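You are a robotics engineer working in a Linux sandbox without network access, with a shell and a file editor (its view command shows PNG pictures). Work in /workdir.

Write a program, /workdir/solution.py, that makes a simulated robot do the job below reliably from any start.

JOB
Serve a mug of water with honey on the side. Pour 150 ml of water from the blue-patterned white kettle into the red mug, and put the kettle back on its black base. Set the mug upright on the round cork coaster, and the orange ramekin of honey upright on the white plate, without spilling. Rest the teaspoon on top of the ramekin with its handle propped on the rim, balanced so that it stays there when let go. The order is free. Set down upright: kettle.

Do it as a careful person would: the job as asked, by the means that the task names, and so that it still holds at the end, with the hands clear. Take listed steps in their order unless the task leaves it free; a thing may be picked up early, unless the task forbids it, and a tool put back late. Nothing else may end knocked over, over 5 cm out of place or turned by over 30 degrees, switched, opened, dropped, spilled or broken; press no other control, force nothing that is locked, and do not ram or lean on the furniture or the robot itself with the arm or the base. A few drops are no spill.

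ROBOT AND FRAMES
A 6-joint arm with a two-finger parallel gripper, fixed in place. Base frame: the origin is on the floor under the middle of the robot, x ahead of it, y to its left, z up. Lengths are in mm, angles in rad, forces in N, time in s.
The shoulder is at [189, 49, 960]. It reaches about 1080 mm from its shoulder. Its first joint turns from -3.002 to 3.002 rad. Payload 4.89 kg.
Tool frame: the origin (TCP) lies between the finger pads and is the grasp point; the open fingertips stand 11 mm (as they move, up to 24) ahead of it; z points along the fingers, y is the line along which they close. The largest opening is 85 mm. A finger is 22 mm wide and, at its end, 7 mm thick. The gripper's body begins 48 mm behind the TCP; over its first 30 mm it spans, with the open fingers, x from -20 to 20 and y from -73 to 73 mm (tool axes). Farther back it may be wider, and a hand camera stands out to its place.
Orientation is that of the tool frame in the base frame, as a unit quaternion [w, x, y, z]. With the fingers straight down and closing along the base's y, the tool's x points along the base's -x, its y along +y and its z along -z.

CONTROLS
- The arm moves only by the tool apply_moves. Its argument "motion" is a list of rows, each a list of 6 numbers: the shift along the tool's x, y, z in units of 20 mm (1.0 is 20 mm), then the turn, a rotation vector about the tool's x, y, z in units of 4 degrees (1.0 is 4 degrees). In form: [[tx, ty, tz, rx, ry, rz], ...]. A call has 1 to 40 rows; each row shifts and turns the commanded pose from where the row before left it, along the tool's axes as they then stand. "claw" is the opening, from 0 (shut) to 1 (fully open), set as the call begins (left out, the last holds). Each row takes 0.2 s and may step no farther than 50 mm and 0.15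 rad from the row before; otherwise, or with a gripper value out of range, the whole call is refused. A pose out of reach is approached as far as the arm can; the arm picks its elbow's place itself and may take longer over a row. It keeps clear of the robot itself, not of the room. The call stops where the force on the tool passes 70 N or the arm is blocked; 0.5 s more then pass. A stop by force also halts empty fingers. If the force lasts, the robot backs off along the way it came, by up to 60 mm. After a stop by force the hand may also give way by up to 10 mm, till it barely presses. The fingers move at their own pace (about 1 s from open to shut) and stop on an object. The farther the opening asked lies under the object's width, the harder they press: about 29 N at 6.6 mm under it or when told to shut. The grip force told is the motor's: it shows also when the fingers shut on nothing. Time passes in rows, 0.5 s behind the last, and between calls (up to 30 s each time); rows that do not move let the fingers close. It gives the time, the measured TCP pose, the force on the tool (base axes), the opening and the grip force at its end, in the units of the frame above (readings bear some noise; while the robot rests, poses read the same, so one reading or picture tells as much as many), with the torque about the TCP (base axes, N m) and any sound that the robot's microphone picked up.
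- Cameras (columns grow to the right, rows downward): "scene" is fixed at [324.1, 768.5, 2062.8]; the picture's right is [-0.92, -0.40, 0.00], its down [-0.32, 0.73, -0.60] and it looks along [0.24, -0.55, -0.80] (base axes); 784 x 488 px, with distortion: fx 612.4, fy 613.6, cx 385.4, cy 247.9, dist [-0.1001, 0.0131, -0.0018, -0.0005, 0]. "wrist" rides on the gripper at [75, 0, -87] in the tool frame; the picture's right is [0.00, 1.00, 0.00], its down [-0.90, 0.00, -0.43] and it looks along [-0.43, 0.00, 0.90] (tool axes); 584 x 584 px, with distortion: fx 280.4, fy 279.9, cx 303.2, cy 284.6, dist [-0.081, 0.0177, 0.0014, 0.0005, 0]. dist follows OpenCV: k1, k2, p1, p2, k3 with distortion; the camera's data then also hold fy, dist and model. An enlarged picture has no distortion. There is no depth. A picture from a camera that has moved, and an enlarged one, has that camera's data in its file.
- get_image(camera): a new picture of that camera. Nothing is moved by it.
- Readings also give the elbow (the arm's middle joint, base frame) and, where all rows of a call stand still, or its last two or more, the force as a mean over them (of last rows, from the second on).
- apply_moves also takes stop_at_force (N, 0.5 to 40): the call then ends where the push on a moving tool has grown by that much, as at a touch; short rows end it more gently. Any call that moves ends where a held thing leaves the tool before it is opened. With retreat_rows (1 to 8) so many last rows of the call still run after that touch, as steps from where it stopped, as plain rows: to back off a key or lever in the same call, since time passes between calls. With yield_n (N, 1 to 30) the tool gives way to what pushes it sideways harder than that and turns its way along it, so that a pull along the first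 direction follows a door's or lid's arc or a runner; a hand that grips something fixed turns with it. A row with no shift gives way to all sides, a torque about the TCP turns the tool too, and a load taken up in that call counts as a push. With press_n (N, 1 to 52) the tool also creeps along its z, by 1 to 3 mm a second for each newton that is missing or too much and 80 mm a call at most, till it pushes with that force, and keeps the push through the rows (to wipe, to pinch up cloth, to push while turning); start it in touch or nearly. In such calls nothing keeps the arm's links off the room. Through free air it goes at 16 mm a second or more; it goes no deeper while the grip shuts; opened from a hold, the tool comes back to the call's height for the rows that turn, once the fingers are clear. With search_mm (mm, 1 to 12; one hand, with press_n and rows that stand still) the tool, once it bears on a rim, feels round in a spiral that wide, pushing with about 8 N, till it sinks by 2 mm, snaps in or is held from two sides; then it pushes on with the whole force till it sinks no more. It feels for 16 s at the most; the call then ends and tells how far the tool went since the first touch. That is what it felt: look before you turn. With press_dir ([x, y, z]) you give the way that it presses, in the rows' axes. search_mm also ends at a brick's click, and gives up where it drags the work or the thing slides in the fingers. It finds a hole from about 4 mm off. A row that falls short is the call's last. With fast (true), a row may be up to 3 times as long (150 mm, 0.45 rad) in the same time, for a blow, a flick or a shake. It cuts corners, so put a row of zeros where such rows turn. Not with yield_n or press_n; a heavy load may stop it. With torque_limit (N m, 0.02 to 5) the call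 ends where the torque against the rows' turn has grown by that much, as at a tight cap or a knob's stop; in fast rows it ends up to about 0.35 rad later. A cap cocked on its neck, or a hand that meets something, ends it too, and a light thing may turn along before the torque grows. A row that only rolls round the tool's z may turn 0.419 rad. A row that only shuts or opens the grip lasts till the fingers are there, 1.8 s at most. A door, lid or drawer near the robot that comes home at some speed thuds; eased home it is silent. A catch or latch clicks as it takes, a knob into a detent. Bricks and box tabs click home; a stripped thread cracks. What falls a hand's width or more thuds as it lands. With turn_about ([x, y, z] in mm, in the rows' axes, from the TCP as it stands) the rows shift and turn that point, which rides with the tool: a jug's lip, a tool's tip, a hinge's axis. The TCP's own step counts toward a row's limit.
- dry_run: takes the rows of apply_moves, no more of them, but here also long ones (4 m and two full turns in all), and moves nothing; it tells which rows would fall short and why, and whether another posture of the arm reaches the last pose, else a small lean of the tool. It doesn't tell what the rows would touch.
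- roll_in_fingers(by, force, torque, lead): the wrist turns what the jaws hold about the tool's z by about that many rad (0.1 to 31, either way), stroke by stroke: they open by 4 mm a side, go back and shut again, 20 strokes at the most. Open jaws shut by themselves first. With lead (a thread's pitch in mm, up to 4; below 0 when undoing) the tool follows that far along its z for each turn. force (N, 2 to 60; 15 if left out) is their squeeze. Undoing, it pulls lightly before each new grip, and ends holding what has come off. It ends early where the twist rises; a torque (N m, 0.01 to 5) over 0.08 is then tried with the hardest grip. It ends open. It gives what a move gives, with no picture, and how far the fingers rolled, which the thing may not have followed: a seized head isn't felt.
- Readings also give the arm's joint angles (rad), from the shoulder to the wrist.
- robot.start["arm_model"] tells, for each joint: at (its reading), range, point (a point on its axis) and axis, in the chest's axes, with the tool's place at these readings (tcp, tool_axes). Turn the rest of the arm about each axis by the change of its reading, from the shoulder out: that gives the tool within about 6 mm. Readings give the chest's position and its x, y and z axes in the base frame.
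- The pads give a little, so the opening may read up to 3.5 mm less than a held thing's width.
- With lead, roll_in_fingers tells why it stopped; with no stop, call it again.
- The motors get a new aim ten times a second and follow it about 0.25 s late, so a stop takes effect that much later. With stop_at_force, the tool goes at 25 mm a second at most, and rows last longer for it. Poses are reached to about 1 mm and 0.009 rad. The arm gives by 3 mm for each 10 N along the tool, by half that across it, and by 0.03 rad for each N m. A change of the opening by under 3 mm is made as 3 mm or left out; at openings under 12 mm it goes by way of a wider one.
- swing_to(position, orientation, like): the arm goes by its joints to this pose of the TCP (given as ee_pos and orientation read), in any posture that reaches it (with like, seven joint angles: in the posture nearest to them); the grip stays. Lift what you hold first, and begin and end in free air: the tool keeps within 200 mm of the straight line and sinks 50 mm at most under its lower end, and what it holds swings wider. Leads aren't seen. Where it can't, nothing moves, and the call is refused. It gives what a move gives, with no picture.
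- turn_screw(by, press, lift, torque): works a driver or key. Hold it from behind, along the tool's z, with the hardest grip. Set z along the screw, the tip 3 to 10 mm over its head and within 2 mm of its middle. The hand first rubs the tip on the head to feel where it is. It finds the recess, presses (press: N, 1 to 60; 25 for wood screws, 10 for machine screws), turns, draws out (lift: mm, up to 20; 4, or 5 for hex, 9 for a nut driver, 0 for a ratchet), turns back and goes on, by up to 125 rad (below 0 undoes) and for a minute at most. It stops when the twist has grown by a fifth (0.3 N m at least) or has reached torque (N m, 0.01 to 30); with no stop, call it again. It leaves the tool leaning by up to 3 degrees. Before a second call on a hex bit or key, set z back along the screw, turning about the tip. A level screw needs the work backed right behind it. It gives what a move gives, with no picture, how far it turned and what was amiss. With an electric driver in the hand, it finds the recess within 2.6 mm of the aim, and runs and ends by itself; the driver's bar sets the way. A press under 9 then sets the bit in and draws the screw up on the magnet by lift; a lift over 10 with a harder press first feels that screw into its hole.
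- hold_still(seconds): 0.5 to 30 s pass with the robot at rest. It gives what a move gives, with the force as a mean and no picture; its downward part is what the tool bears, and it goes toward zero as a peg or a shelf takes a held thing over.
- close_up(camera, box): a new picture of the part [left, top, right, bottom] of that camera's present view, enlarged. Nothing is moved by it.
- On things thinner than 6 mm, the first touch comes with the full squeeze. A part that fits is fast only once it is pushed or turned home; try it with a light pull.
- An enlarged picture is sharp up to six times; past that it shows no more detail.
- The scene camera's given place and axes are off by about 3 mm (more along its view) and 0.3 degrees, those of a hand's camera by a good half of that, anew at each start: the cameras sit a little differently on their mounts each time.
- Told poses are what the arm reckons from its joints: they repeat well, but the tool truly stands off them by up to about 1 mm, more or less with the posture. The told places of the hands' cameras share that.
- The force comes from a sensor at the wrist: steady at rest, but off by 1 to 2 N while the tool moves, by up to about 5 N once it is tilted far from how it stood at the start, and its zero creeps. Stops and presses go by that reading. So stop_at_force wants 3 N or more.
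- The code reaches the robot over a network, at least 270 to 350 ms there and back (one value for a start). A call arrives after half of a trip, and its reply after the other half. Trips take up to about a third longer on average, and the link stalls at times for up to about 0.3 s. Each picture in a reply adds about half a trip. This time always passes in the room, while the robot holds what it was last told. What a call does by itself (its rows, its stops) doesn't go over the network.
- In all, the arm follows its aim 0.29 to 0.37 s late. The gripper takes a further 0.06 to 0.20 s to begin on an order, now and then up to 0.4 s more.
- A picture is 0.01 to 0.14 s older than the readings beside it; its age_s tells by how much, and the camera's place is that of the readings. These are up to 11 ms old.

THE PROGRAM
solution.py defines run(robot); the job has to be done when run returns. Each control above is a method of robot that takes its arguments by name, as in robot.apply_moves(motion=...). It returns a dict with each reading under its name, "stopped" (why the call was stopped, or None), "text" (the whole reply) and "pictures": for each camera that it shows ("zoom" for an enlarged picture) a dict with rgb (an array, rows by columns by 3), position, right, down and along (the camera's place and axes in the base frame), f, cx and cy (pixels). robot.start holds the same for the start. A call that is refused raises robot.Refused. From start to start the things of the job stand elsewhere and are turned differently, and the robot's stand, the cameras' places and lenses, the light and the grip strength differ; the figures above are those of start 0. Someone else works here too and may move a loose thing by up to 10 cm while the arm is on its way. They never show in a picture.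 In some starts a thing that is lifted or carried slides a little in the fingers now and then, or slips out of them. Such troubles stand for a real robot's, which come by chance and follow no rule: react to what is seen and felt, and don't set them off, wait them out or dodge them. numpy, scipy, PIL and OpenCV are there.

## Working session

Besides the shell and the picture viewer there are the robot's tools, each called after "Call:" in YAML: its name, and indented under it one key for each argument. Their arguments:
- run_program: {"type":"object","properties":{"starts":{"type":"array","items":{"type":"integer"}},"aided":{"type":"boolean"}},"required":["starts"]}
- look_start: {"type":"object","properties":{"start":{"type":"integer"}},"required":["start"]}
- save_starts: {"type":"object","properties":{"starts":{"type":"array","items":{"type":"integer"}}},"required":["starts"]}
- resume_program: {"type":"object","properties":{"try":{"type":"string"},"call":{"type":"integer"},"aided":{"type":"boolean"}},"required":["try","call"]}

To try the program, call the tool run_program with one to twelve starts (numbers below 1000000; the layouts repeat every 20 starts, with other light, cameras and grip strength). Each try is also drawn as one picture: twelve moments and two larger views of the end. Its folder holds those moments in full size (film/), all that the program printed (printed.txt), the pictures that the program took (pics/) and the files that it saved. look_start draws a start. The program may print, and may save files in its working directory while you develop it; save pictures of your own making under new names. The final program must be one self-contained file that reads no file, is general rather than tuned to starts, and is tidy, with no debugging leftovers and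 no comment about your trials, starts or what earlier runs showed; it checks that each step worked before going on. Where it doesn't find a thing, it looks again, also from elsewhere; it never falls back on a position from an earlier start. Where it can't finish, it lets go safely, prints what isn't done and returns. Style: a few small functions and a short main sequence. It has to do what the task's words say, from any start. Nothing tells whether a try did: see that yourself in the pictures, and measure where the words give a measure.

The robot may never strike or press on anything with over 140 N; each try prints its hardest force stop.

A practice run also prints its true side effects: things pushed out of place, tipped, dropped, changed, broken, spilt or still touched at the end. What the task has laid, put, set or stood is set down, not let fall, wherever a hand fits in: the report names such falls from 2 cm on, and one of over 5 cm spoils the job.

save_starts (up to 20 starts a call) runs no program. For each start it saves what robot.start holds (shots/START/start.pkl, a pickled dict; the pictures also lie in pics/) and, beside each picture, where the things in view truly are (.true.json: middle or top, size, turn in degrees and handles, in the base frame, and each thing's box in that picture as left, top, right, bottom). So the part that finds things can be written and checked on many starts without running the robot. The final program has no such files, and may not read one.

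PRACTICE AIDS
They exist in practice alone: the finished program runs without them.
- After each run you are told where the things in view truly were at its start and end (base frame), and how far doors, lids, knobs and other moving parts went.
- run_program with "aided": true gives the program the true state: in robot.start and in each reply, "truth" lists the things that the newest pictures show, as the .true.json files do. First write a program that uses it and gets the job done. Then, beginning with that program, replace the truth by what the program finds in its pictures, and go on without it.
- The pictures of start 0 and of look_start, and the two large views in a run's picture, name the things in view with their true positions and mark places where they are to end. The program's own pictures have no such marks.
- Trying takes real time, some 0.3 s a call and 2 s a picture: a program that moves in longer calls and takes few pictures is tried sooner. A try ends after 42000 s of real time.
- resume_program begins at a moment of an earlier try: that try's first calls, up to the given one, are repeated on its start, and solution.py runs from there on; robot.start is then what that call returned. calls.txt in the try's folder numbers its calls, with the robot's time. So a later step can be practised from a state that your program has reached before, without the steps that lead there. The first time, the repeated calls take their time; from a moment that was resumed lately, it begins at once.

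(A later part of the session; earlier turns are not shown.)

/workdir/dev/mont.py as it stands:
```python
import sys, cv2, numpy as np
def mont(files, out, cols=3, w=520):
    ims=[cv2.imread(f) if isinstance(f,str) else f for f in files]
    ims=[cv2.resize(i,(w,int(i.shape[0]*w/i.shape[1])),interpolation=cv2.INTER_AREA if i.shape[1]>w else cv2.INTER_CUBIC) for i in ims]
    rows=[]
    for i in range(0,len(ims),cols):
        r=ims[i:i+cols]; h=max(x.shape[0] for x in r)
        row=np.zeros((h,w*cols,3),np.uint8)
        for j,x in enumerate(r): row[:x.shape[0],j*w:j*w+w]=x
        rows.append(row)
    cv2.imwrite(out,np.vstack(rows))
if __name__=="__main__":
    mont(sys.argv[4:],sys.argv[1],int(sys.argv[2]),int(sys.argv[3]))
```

View /workdir/tmp/a.png

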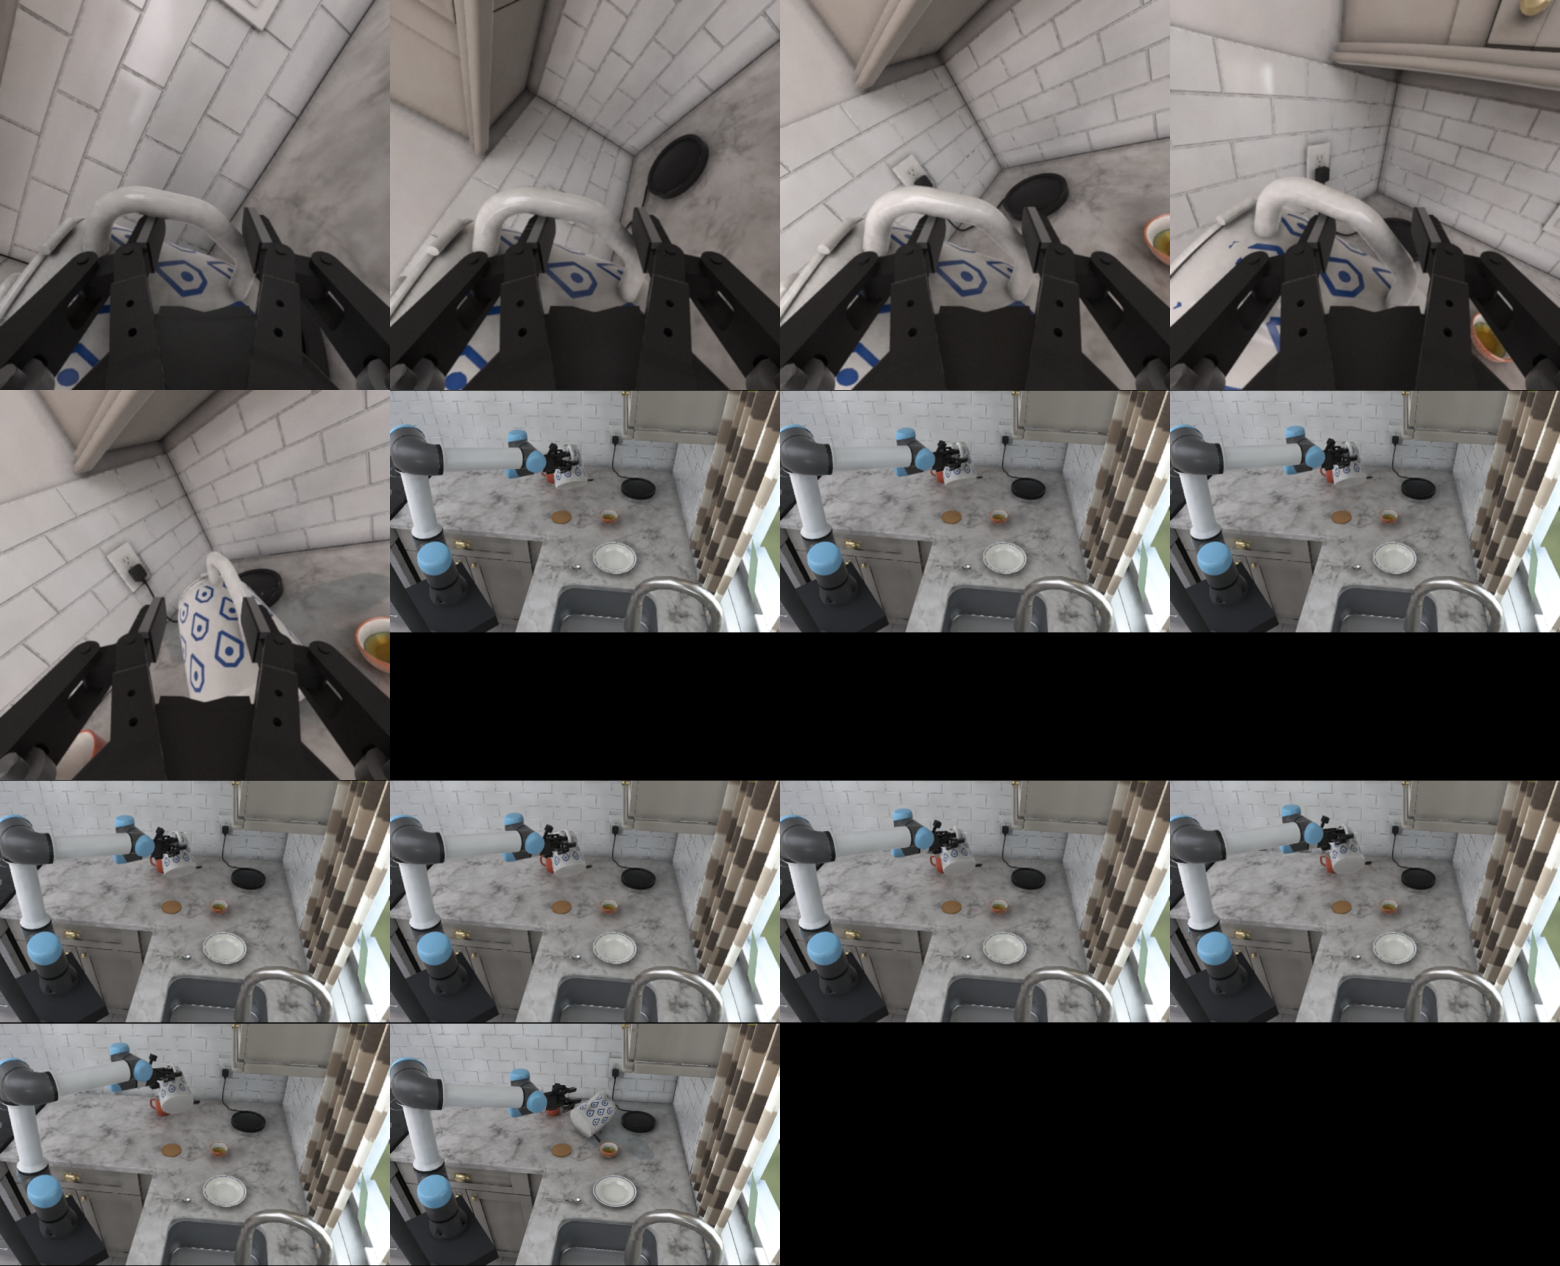

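```bash
cd /workdir; ls; ls dev runs; cat dev/base.py; cat dev/kin.py; cat dev/e7.py
```

```text
dev
pics
runs
shots
solution.py
start0
tmp
dev:
base.py
e1.py
e2.py
e3.py
e4.py
e5.py
e6.py
e7.py
kin.py
mont.py
t1.py
t2.py
t3.py

runs:
002_start0
003_start0
004_start0
005_start0
006_start0
007_start0
008_start0
008_start6
008_start8
008_start9
import numpy as np, cv2, pickle, time
from scipy.spatial.transform import Rotation as Rot

def unit(v):
    v = np.asarray(v, float); return v / np.linalg.norm(v)

def pose_of(r):
    w, x, y, z = r["orientation"]
    return np.array(r["ee_pos"], float), Rot.from_quat([x, y, z, w]).as_matrix()

def frame(z, x):
    z = unit(z); x = np.asarray(x, float); x = unit(x - z * (x @ z))
    return np.column_stack([x, np.cross(z, x), z])

def heading(a):
    return np.array([np.cos(a), np.sin(a), 0.0])

def down(a):
    return frame([0, 0, -1], -heading(a))

def project(pic, P):
    P = np.asarray(P, float)
    d = P - pic["position"]
    z = d @ pic["along"]; x = d @ pic["right"] / z; y = d @ pic["down"] / z
    k1, k2, p1, p2, k3 = pic.get("dist", np.zeros(5))
    r2 = x*x + y*y; g = 1 + k1*r2 + k2*r2*r2 + k3*r2**3
    xd = x*g + 2*p1*x*y + p2*(r2 + 2*x*x); yd = y*g + p1*(r2 + 2*y*y) + 2*p2*x*y
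    return np.stack([pic["cx"] + pic["f"]*xd, pic["cy"] + pic.get("fy", pic["f"])*yd], -1)

def rays(pic, uv):
    uv = np.asarray(uv, float).reshape(-1, 1, 2)
    K = np.array([[pic["f"], 0, pic["cx"]], [0, pic.get("fy", pic["f"]), pic["cy"]], [0, 0, 1]])
    n = cv2.undistortPoints(uv, K, np.array(pic.get("dist", np.zeros(5)), float)).reshape(-1, 2)
    return n[:, :1]*pic["right"] + n[:, 1:]*pic["down"] + pic["along"]

def on_plane(pic, uv, z):
    d = rays(pic, uv)
    return pic["position"] + d * ((z - pic["position"][2]) / d[:, 2:])

class Arm:
    def __init__(s, robot):
        s.robot = robot; s.last = robot.start; s.p, s.R = pose_of(s.last); s.n = 0
    def rows(s, poses, step, turn):
        out = []; p, R = s.p, s.R
        for q, Q in poses:
            rv = Rot.from_matrix(R.T @ Q).as_rotvec()
            n = max(1, int(np.ceil(max(np.linalg.norm(q - p) / step, np.linalg.norm(rv) / turn))))
            dR = Rot.from_rotvec(rv / n).as_matrix(); dp = (q - p) / n
            for _ in range(n):
                out.append([*(R.T @ dp / 20), *(np.degrees(rv / n) / 4)]); R = R @ dR
            p, R = q, Q
        return [[float(v) for v in r] for r in out]
    def path(s, poses, step=40, turn=0.12, rest=0, **kw):
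        poses = [(np.array(q, float), Q) for q, Q in poses]
        rows = s.rows(poses, step, turn) + [[0.0]*6]*rest
        for i in range(0, len(rows), 40):
            s.last = s.robot.apply_moves(motion=rows[i:i+40], **kw)
            if s.last["stopped"]: break
        s.p, s.R = pose_of(s.last)
        return s.last
    def go(s, p=None, R=None, **kw):
        return s.path([(s.p if p is None else p, s.R if R is None else R)], **kw)
    def claw(s, mm, n=6):
        s.last = s.robot.apply_moves(motion=[[0.0]*6]*n, claw=float(np.clip(mm/85, 0, 1)))
        return s.last
    def pic(s, cam="wrist", tag=None):
        r = s.robot.get_image(camera=cam); pic = r["pictures"][cam]
        if tag: pickle.dump(r, open(f"{tag}.pkl", "wb"))
        return pic
    def zoom(s, cam, box, tag=None):
        r = s.robot.close_up(camera=cam, box=[int(b) for b in box]); pic = r["pictures"]["zoom"]
        if tag: pickle.dump(r, open(f"{tag}.pkl", "wb"))
        return pic

def truth(r):
    t = r["truth"]
    if isinstance(t, dict): t = t["things"]
    return {x["name"]: x for x in t}

CAM = np.array([75, 0, -87.0])
def view_pose(target, dist, az, el):
    """Tool pose whose camera looks at target along azimuth az, el below the horizon."""
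    look = heading(az) * np.cos(el) - np.array([0, 0, np.sin(el)])
    e2 = el + np.arcsin(0.43)
    return look, e2

def tool(az, pitch):
    """z along azimuth az, pitch below the horizon, camera underneath / behind."""
    z = heading(az)*np.cos(pitch) - np.array([0, 0, np.sin(pitch)])
    x = -heading(az)*np.sin(pitch) - np.array([0, 0, np.cos(pitch)])
    return frame(z, x)

def look_pose(target, dist, az, el, off=0.22):
    d = heading(az)*np.cos(el) - np.array([0, 0, np.sin(el)])
    R = tool(az, el + off)
    return np.array(target, float) - d*dist - R @ CAM, R

def zoom_at(a, pic, cam, P, radius, tag=None):
    uv = project(pic, P); h = radius * pic["f"] / ((np.array(P) - pic["position"]) @ pic["along"])
    H, W = pic["rgb"].shape[:2]
    return a.zoom(cam, [max(0, uv[0]-h), max(0, uv[1]-h), min(W, uv[0]+h), min(H, uv[1]+h)], tag)
D = np.radians

UP = np.array([0, 0, 1.0])
def turn(axis, angle):
    return Rot.from_rotvec(np.asarray(axis, float) * angle).as_matrix()

class Kin:
    def __init__(s, start):
        m = start["arm_model"]; k = [0, 1, 3, 4, 5, 6]; c = np.array(start["chest position"])
        s.at = np.array(m["at"])[k]; s.range = np.array(m["range"])[k]
        s.point = np.array(m["point"])[k] + c; s.axis = np.array([unit(m["axis"][i]) for i in k])
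        s.tcp = np.array(m["tcp"]) + c; s.R0 = pose_of(start)[1]
    def fk(s, q):
        R, t = np.eye(3), np.zeros(3); P, A = [], []
        for p, a, Q in zip(s.point, s.axis, Rot.from_rotvec(s.axis * (q - s.at)[:, None]).as_matrix()):
            P.append(R @ p + t); A.append(R @ a)
            R, t = R @ Q, R @ (p - Q @ p) + t
        return R @ s.tcp + t, R @ s.R0, np.array(P), np.array(A)
    def ik(s, p, R, q):
        q = np.array(q, float)
        for _ in range(30):
            p1, R1, P, A = s.fk(q)
            e = np.r_[(p - p1) / 300, Rot.from_matrix(R @ R1.T).as_rotvec()]
            if np.abs(e).max() < 1e-3: return q
            J = np.vstack([np.cross(A, p1 - P).T / 300, A.T])
            dq = np.linalg.solve(J.T @ J + 1e-4*np.eye(6), J.T @ e)
            q += dq * min(1, 0.4 / np.abs(dq).max())
    def balls(s, q):
        p, R, P, A = s.fk(q); W = p - 242*R[:, 2]; n = A[1]
        segs = [(P[1], P[2] + 131*n, 58), (P[2] + 140*n, P[2], 65), (P[2], P[3], 45), (P[3] - 20*n, P[4], 46),
                (P[4] + 25*A[4], W, 46), (W - 20*R[:, 2], p - 90*R[:, 2], 46)]
        B = [np.c_[np.linspace(a, b, 6), np.full(6, r)] for a, b, r in segs]
        B.append(np.c_[p + np.array([[75, 0, -90], [-45, 0, -105], [0, 50, -55], [0, -50, -55]]) @ R.T, [28, 28, 26, 26]])
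        return np.vstack(B)
def q6(r): return np.array(r["joint angles"])[[0, 1, 3, 4, 5, 6]]
E = np.array([heading(D(45)), heading(D(-45)), UP])
ROOM = [((-380, -120, 1355), (999, 999, 3000)), ((225, -3000, 0), (999, 999, 3000)), ((-3000, 205, 0), (999, 999, 3000)),
        ((-3000, 120, 1080), (-430, 999, 3000)), ((-1050, -110, 900), (-880, 999, 1400)),
        ((-415, -3000, 0), (999, 999, 915)), ((-3000, -425, 0), (999, 999, 915))]
def clearance(B, K):
    c = (B[:, :3] - [K[0], K[1], 0]) @ E.T
    return np.array([(np.linalg.norm(c - np.clip(c, lo, hi), axis=1) - B[:, 3]).min() for lo, hi in ROOM])
def quat(R):
    x, y, z, w = Rot.from_matrix(R).as_quat(); return [float(w), float(x), float(y), float(z)]
def swing(a, kin, q):
    p, R = kin.fk(np.array(q))[:2]
    a.last = a.robot.swing_to(position=[float(v) for v in p], orientation=quat(R), like=[float(v) for v in np.insert(q, 2, 0)])
    a.p, a.R = pose_of(a.last); return a.last
def side(beta, roll):
    """Level tool whose spout direction is beta; roll > 0 tips the spout down."""
    R = frame(heading(beta - np.pi/2), -heading(beta))
    return turn(heading(beta + np.pi/2), roll) @ R

def run(robot):
    np.set_printoptions(suppress=True, precision=1)
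    a = Arm(robot); kin = Kin(robot.start); T = truth(robot.start); sc = robot.start["pictures"]["scene"]
    beta = D(37); u = heading(beta); t = heading(beta - np.pi/2)
    K = np.array(T["ceramic kettle"]["centre"]) + 6.5*u; K[2] = 0
    M = np.array(T["mug"]["centre"]) - 19.5*heading(D(T["mug"]["yaw"])); M[2] = 0
    PITCH = D(3); n = [0]
    def ori(beta, roll): return turn(heading(beta), PITCH) @ side(beta, roll)
    state = {}
    def show(tag, pic=False, s=1):
        r = robot.hold_still(seconds=s); p, R = pose_of(r); roll = np.degrees(np.arctan2(R[2, 0], -R[2, 1]))
        print(tag, r["time"], "roll %.2f pitch %.1f" % (roll, np.degrees(np.arcsin(R[2, 2]))), r["mean force"], r["ft_torque"], r["finger_gap"], r["finger_force"], [l for l in r["text"].split("\n") if "sound" in l or "hear" in l or "hardest" in l])
        if pic:
            r2 = robot.get_image(camera="wrist"); pickle.dump(r2, open(f"h{n[0]}.pkl", "wb")); n[0] += 1; k = truth(r2).get("ceramic kettle")
            if k:
                c, h = np.array(k["centre"]), np.array(k["handles"][0]); v = c - h; uu = heading(np.arctan2(v[1], v[0])); tt = np.cross(uu, UP)
                th = -np.arctan2(v[2], v @ uu) - np.arctan2(26, 119.1); d = turn(-tt, -th) @ (p - h)
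                state.update(phi=roll - np.degrees(th), s=d @ uu - 125.6, z=d[2] + 1046, d=d @ tt)
                print("      tilt %.1f/%d" % (np.degrees(th), k["tilt"]), "dyaw %.1f" % np.degrees(np.arcsin(uu @ R[:, 2])), {k: round(float(v), 1) for k, v in state.items()})
        return r["mean force"][2]
    a.go([560, -50, 1130], down(0), claw=52/85)
    q = q6(a.last); q[3] -= np.pi/2; q[4] = -0.5; q[5] = 0.8
    swing(a, kin, q)
    def at(s, z, d, roll): return K + s*u + z*UP + d*t, ori(beta, D(roll))
    a.path([at(-123, 1130, -100, 52), at(-123, 1036, -50, 52)])
    r = a.go(*at(-123, 1036, -8, 52), step=10); w_empty = show("in")
    a.path([at(-121, 1036.5, -8, 35), at(-120, 1040, -8, 30), at(-120, 1050, -8, 30)], step=3, turn=0.04); show("up", True)
    a.go(*at(-120, 1150, -8, 30), step=15)
    def held(lip, beta, th):
        u = heading(beta); t = heading(beta - np.pi/2); Q = turn(-t, th)
        return np.array(lip) + Q @ ((state["s"] - 125)*u + (state["z"] - 1099)*UP + state["d"]*t), ori(beta, D(state["phi"]) + th)
    beta = D(80); u = heading(beta)
    a.path([held(K + [-90, 100, 1225], D(50), 0), held(M - 12*u + 1225*UP, beta, 0)], step=20, turn=0.05)
    def lip(th): return M - 12*u + UP*(915 + max(125, 168*np.cos(th) - 48*np.sin(th) + 50, 93 + 15 + 28*np.tan(D(75) - th)))
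    show(0, True)
    a.path([held(lip(D(t)), beta, D(t)) for t in (10, 20, 30)], step=15, turn=0.05)
    w0 = show(30, True, 2)
    th = 36
    while th < 64:
        th += 2
        a.go(*held(lip(D(th)), beta, D(th)), step=10, turn=0.03)
        w = show(th, th in (44, 52, 60))
        if w - w0 > 0.3: break
    zoom_at(a, sc, "scene", M + 1010*UP, 100)
    for i in range(5): w = show(th)
    zoom_at(a, sc, "scene", M + 1010*UP, 100)
    while th < 66 and w - w0 < 1.3:
        th += 1
        a.go(*held(lip(D(th)), beta, D(th)))
        for i in range(3): w = show(th)
    show(th, True)
    a.path([held(lip(D(t)), beta, D(t)) for t in (th-5, 38, 30)], step=15, turn=0.05)
    show(30, True, 2); zoom_at(a, sc, "scene", M + 1010*UP, 100)
```

View /workdir/start0/pics/000_scene.png

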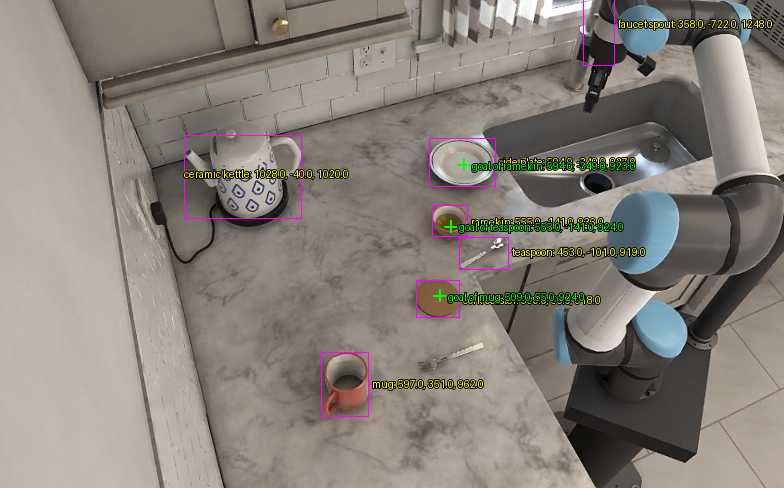

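```bash
cd /workdir; ls runs/008_start0 runs/008_start0/film runs/008_start0/pics runs/003_start0/pics; cat runs/008_start0/printed.txt | head -70; cat shots/0/pics/*scene.true.json 2>/dev/null | head -80; ls shots/0 shots/0/pics
```

```text
runs/003_start0/pics:
000_scene.json
000_scene.png
000_wrist.json
000_wrist.png
004_wrist.json
004_wrist.png
005_zoom.json
005_zoom.png
006_scene.json
006_scene.png
011_wrist.json
011_wrist.png
012_zoom.json
012_zoom.png
013_scene.json
013_scene.png
018_wrist.json
018_wrist.png
019_zoom.json
019_zoom.png
020_scene.json
020_scene.png
025_wrist.json
025_wrist.png
026_zoom.json
026_zoom.png
027_scene.json
027_scene.png

runs/008_start0:
calls.txt
film
film.png
h0.pkl
h1.pkl
h2.pkl
h3.pkl
h4.pkl
h5.pkl
pics
printed.txt
solution.py

runs/008_start0/film:
00_0s.png
01_19s.png
02_37s.png
03_48s.png
04_65s.png
05_84s.png
06_104s.png
07_124s.png
08_149s.png
09_165s.png
10_195s.png
11_226s.png

runs/008_start0/pics:
000_scene.json
000_scene.png
000_wrist.json
000_wrist.png
011_wrist.json
011_wrist.png
017_wrist.json
017_wrist.png
021_wrist.json
021_wrist.png
033_wrist.json
033_wrist.png
034_zoom.json
034_zoom.png
042_zoom.json
042_zoom.png
150_wrist.json
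150_wrist.png
154_wrist.json
154_wrist.png
155_zoom.json
155_zoom.png
in 14.6 roll 51.91 pitch -3.1 [2.19, 1.86, -0.2] [-0.11, -0.01, -0.33] 52.5 0.1 []
up 20.7 roll 30.58 pitch -2.8 [2.44, 1.54, -14.57] [-0.97, 1.4, -0.38] 53.6 17.1 []
      tilt -1.8/2 dyaw 0.5 {'phi': 32.4, 's': -119.9, 'z': 1034.7, 'd': -7.3}
0 32.8 roll 32.44 pitch -3.1 [1.41, 2.32, -14.88] [-1.63, 0.25, -0.35] 53.6 17.0 []
      tilt -0.3/0 dyaw -0.6 {'phi': 32.8, 's': -119.5, 'z': 1035.1, 'd': -8.1}
30 39.7 roll 61.85 pitch -2.5 [1.37, 2.28, -15.31] [-1.23, 0.08, -0.32] 53.6 16.3 []
      tilt 29.0/29 dyaw -1.3 {'phi': 32.9, 's': -119.1, 'z': 1034.6, 'd': -7.9}
38 44.6 roll 71.41 pitch -3.4 [1.19, 2.09, -15.11] [-1.0, 0.09, -0.29] 53.3 16.1 []
40 47.9 roll 73.19 pitch -3.1 [1.22, 2.09, -15.44] [-1.0, 0.02, -0.24] 53.3 15.3 []
42 53.5 roll 77.98 pitch -3.2 [1.22, 2.28, -15.06] [-0.85, 0.14, -0.28] 51.1 10.9 []
44 56.9 roll 78.49 pitch -3.5 [1.21, 2.19, -14.97] [-0.86, 0.11, -0.35] 51.1 10.6 []
      tilt 45.9/46 dyaw -0.8 {'phi': 32.6, 's': -119.9, 'z': 1032.2, 'd': -8.1}
44 59.6 roll 78.49 pitch -3.5 [1.24, 2.21, -14.95] [-0.85, 0.13, -0.33] 51.1 10.8 []
44 61.5 roll 78.49 pitch -3.5 [1.19, 2.25, -14.9] [-0.86, 0.11, -0.3] 51.1 11.1 []
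44 63.3 roll 78.49 pitch -3.5 [1.21, 2.27, -14.92] [-0.85, 0.17, -0.35] 51.1 10.4 []
44 65.1 roll 78.49 pitch -3.5 [1.21, 2.27, -14.92] [-0.86, 0.13, -0.31] 51.1 11.0 []
44 66.9 roll 78.49 pitch -3.5 [1.19, 2.26, -14.89] [-0.86, 0.1, -0.29] 51.1 10.7 []
45 70.5 roll 77.61 pitch -2.9 [0.97, 2.3, -15.17] [-0.87, 0.09, -0.34] 51.1 10.9 []
45 72.3 roll 77.61 pitch -2.9 [1.0, 2.33, -15.16] [-0.86, 0.11, -0.27] 51.1 10.4 []
45 74.1 roll 77.61 pitch -2.9 [0.97, 2.36, -15.16] [-0.88, 0.05, -0.24] 51.1 11.2 []
46 77.1 roll 78.45 pitch -3.0 [0.96, 1.97, -14.95] [-0.84, 0.12, -0.24] 51.1 10.9 []
46 78.9 roll 78.45 pitch -3.0 [1.0, 1.96, -14.93] [-0.85, 0.11, -0.24] 51.1 10.8 []
46 80.8 roll 78.45 pitch -3.0 [1.01, 1.97, -14.94] [-0.86, 0.07, -0.23] 51.1 10.9 []
47 83.8 roll 79.26 pitch -3.1 [0.94, 2.2, -15.07] [-0.84, 0.07, -0.33] 51.1 10.9 []
47 85.6 roll 79.26 pitch -3.1 [0.94, 2.21, -15.09] [-0.84, 0.08, -0.28] 51.1 10.0 []
47 87.5 roll 79.10 pitch -3.1 [0.97, 2.17, -15.11] [-0.84, 0.06, -0.23] 51.1 10.0 []
48 90.5 roll 80.97 pitch -3.0 [1.05, 2.41, -15.16] [-0.79, 0.05, -0.29] 51.1 10.1 []
48 92.3 roll 80.97 pitch -3.0 [1.02, 2.4, -15.17] [-0.79, 0.06, -0.32] 51.1 11.1 []
48 94.1 roll 80.97 pitch -3.0 [1.01, 2.41, -15.15] [-0.79, 0.07, -0.38] 51.1 10.7 []
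49 97.2 roll 81.63 pitch -3.0 [1.12, 2.38, -14.94] [-0.78, 0.08, -0.31] 51.1 10.6 []
49 99.0 roll 81.64 pitch -3.0 [1.18, 2.37, -14.94] [-0.78, 0.12, -0.33] 51.1 10.3 []
49 100.8 roll 81.64 pitch -3.0 [1.14, 2.34, -14.92] [-0.78, 0.08, -0.33] 51.1 10.6 []
50 103.8 roll 82.22 pitch -3.2 [1.04, 2.37, -15.27] [-0.76, 0.02, -0.35] 51.1 9.7 []
50 105.7 roll 82.22 pitch -3.2 [1.04, 2.38, -15.32] [-0.76, 0.01, -0.36] 51.1 10.0 []
50 107.5 roll 82.23 pitch -3.2 [1.01, 2.4, -15.3] [-0.75, 0.04, -0.35] 51.1 9.4 []
51 110.5 roll 83.64 pitch -2.7 [0.97, 2.12, -15.38] [-0.73, -0.09, -0.29] 50.7 8.8 []
51 112.4 roll 83.64 pitch -2.7 [1.0, 2.09, -15.37] [-0.71, 0.03, -0.27] 50.7 9.5 []
51 114.2 roll 83.64 pitch -2.7 [1.03, 2.12, -15.39] [-0.71, 0.0, -0.24] 50.7 9.2 []
52 117.2 roll 84.41 pitch -3.2 [0.89, 2.29, -15.4] [-0.72, 0.0, -0.27] 50.7 9.1 []
52 119.0 roll 84.41 pitch -3.2 [0.86, 2.28, -15.38] [-0.72, 0.02, -0.28] 50.7 8.8 []
52 120.9 roll 84.41 pitch -3.2 [0.86, 2.27, -15.44] [-0.72, 0.02, -0.31] 50.7 9.1 []
53 123.9 roll 85.83 pitch -2.6 [1.08, 2.4, -15.01] [-0.68, 0.01, -0.35] 50.3 8.6 []
53 125.7 roll 85.83 pitch -2.6 [1.01, 2.36, -15.02] [-0.67, 0.03, -0.39] 50.3 8.2 []
53 127.5 roll 85.83 pitch -2.6 [1.02, 2.35, -15.01] [-0.68, 0.02, -0.37] 50.3 8.3 []
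54 131.7 roll 86.37 pitch -3.2 [1.0, 2.33, -15.15] [-0.62, 0.0, -0.33] 52.5 0.9 []
54 133.5 roll 86.37 pitch -3.2 [1.01, 2.3, -15.13] [-0.61, 0.01, -0.29] 52.5 1.0 []
54 135.3 roll 86.37 pitch -3.2 [1.02, 2.24, -15.13] [-0.61, 0.0, -0.29] 52.5 1.2 []
55 138.3 roll 87.09 pitch -3.0 [0.82, 2.22, -15.15] [-0.59, 0.02, -0.3] 52.5 1.3 []
55 140.2 roll 87.09 pitch -3.0 [0.83, 2.22, -15.17] [-0.57, 0.09, -0.28] 52.5 0.8 []
55 142.0 roll 87.09 pitch -3.0 [0.81, 2.21, -15.17] [-0.58, 0.0, -0.26] 52.5 1.2 []
56 145.0 roll 88.64 pitch -3.0 [0.93, 2.13, -15.15] [-0.54, 0.09, -0.26] 52.5 1.5 []
56 146.8 roll 88.72 pitch -3.0 [0.97, 2.17, -15.14] [-0.55, 0.02, -0.25] 52.5 1.0 []
56 148.7 roll 88.72 pitch -3.0 [0.97, 2.2, -15.11] [-0.55, 0.04, -0.23] 52.5 1.0 []
57 151.7 roll 89.60 pitch -2.8 [1.36, 1.99, -15.12] [-0.52, 0.03, -0.31] 52.5 1.2 []
57 153.5 roll 89.60 pitch -2.8 [1.32, 2.0, -15.13] [-0.51, 0.04, -0.26] 52.5 1.4 []
57 155.3 roll 89.60 pitch -2.8 [1.32, 2.02, -15.11] [-0.51, 0.06, -0.32] 52.5 1.4 []
58 158.4 roll 90.43 pitch -3.0 [0.87, 1.97, -14.99] [-0.5, 0.02, -0.23] 52.5 1.6 []
58 160.2 roll 90.43 pitch -3.0 [0.84, 1.97, -14.99] [-0.51, 0.03, -0.3] 52.5 1.3 []
58 162.0 roll 90.43 pitch -3.0 [0.84, 1.97, -14.98] [-0.5, 0.02, -0.24] 52.5 1.1 []
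59 165.1 roll 91.72 pitch -2.9 [1.1, 2.1, -15.05] [-0.47, -0.01, -0.29] 52.5 0.9 []
59 166.9 roll 91.72 pitch -2.9 [1.12, 2.12, -15.05] [-0.47, -0.02, -0.29] 52.5 1.3 []
59 168.7 roll 91.72 pitch -2.9 [1.12, 2.13, -15.06] [-0.47, 0.05, -0.31] 52.5 0.8 []
60 171.8 roll 92.40 pitch -3.2 [1.14, 2.24, -15.02] [-0.45, -0.01, -0.32] 52.5 1.4 []
60 173.6 roll 92.40 pitch -3.2 [1.11, 2.25, -15.02] [-0.45, -0.01, -0.26] 52.5 1.1 []
60 175.4 roll 92.40 pitch -3.2 [1.08, 2.25, -14.99] [-0.45, 0.04, -0.32] 52.5 1.6 []
61 178.5 roll 93.60 pitch -3.1 [0.72, 1.98, -15.01] [-0.42, 0.01, -0.25] 52.2 0.3 []
61 180.3 roll 93.60 pitch -3.1 [0.75, 1.98, -14.99] [-0.41, 0.06, -0.22] 52.2 0.6 []
61 182.1 roll 93.60 pitch -3.1 [0.81, 2.0, -15.04] [-0.41, 0.05, -0.28] 52.2 0.3 []
62 185.1 roll 94.54 pitch -2.6 [1.21, 2.07, -15.25] [-0.41, -0.04, -0.35] 52.2 0.8 []
62 186.9 roll 94.54 pitch -2.6 [1.21, 2.09, -15.25] [-0.41, -0.01, -0.33] 52.2 0.3 []
{"time_s": 0.0, "things": [{"name": "ceramic kettle", "centre": [1028.0, -40.0, 1020.0], "size": [261.0, 154.0, 178.0], "yaw": -143.0, "tilt": 0, "foot_top_z": [931.0, 1109.0], "handles": [[934.0, -111.0, 1046.0]], "box": [184, 135, 301, 218]}, {"name": "mug", "centre": [597.0, 351.0, 962.0], "size": [119.0, 80.0, 93.0], "yaw": 81.0, "tilt": 0, "foot_top_z": [915.0, 1008.0], "handles": [[606.0, 402.0, 968.0]], "box": [321, 352, 368, 416]}, {"name": "cork coaster", "centre": [509.0, 55.0, 918.0], "size": [96.0, 96.0, 6.0], "yaw": 27.0, "tilt": 0, "foot_top_z": [915.0, 921.0], "box": [416, 280, 459, 317]}, {"name": "ramekin", "centre": [555.0, -141.0, 936.0], "size": [84.0, 80.0, 41.0], "yaw": -142.0, "tilt": 0, "foot_top_z": [915.0, 956.0], "box": [432, 205, 467, 236]}, {"name": "side plate", "centre": [594.0, -349.0, 927.0], "size": [170.0, 170.0, 24.0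], "yaw": 59.0, "tilt": 0, "foot_top_z": [915.0, 939.0], "box": [429, 138, 495, 186]}, {"name": "teaspoon", "centre": [453.0, -101.0, 919.0], "size": [27.0, 140.0, 8.0], "yaw": 147.0, "tilt": 0, "foot_top_z": [915.0, 923.0], "box": [459, 237, 508, 269]}, {"name": "faucet spout", "centre": [358.0, -722.0, 1248.0], "handles": [[324.0, -652.0, 1190.0]], "moves": "turns", "axis": [0.0, 0.0, 1.0], "pivot": [397.0, -805.0, 0.0], "now": 0.0, "shut_open": [-35.0, 70.0], "box": [583, -13, 614, 65]}]}shots/0:
pics
start.pkl

shots/0/pics:
000_scene.json
000_scene.png
000_scene.true.json
000_wrist.json
000_wrist.png
000_wrist.true.json
```

```bash
cd /workdir; python3 dev/mont.py tmp/m.png 3 520 runs/003_start0/pics/005_zoom.png runs/003_start0/pics/012_zoom.png runs/003_start0/pics/019_zoom.png runs/003_start0/pics/026_zoom.png runs/008_start0/pics/011_wrist.png runs/008_start0/pics/150_wrist.png
```

```text
(no output)
```

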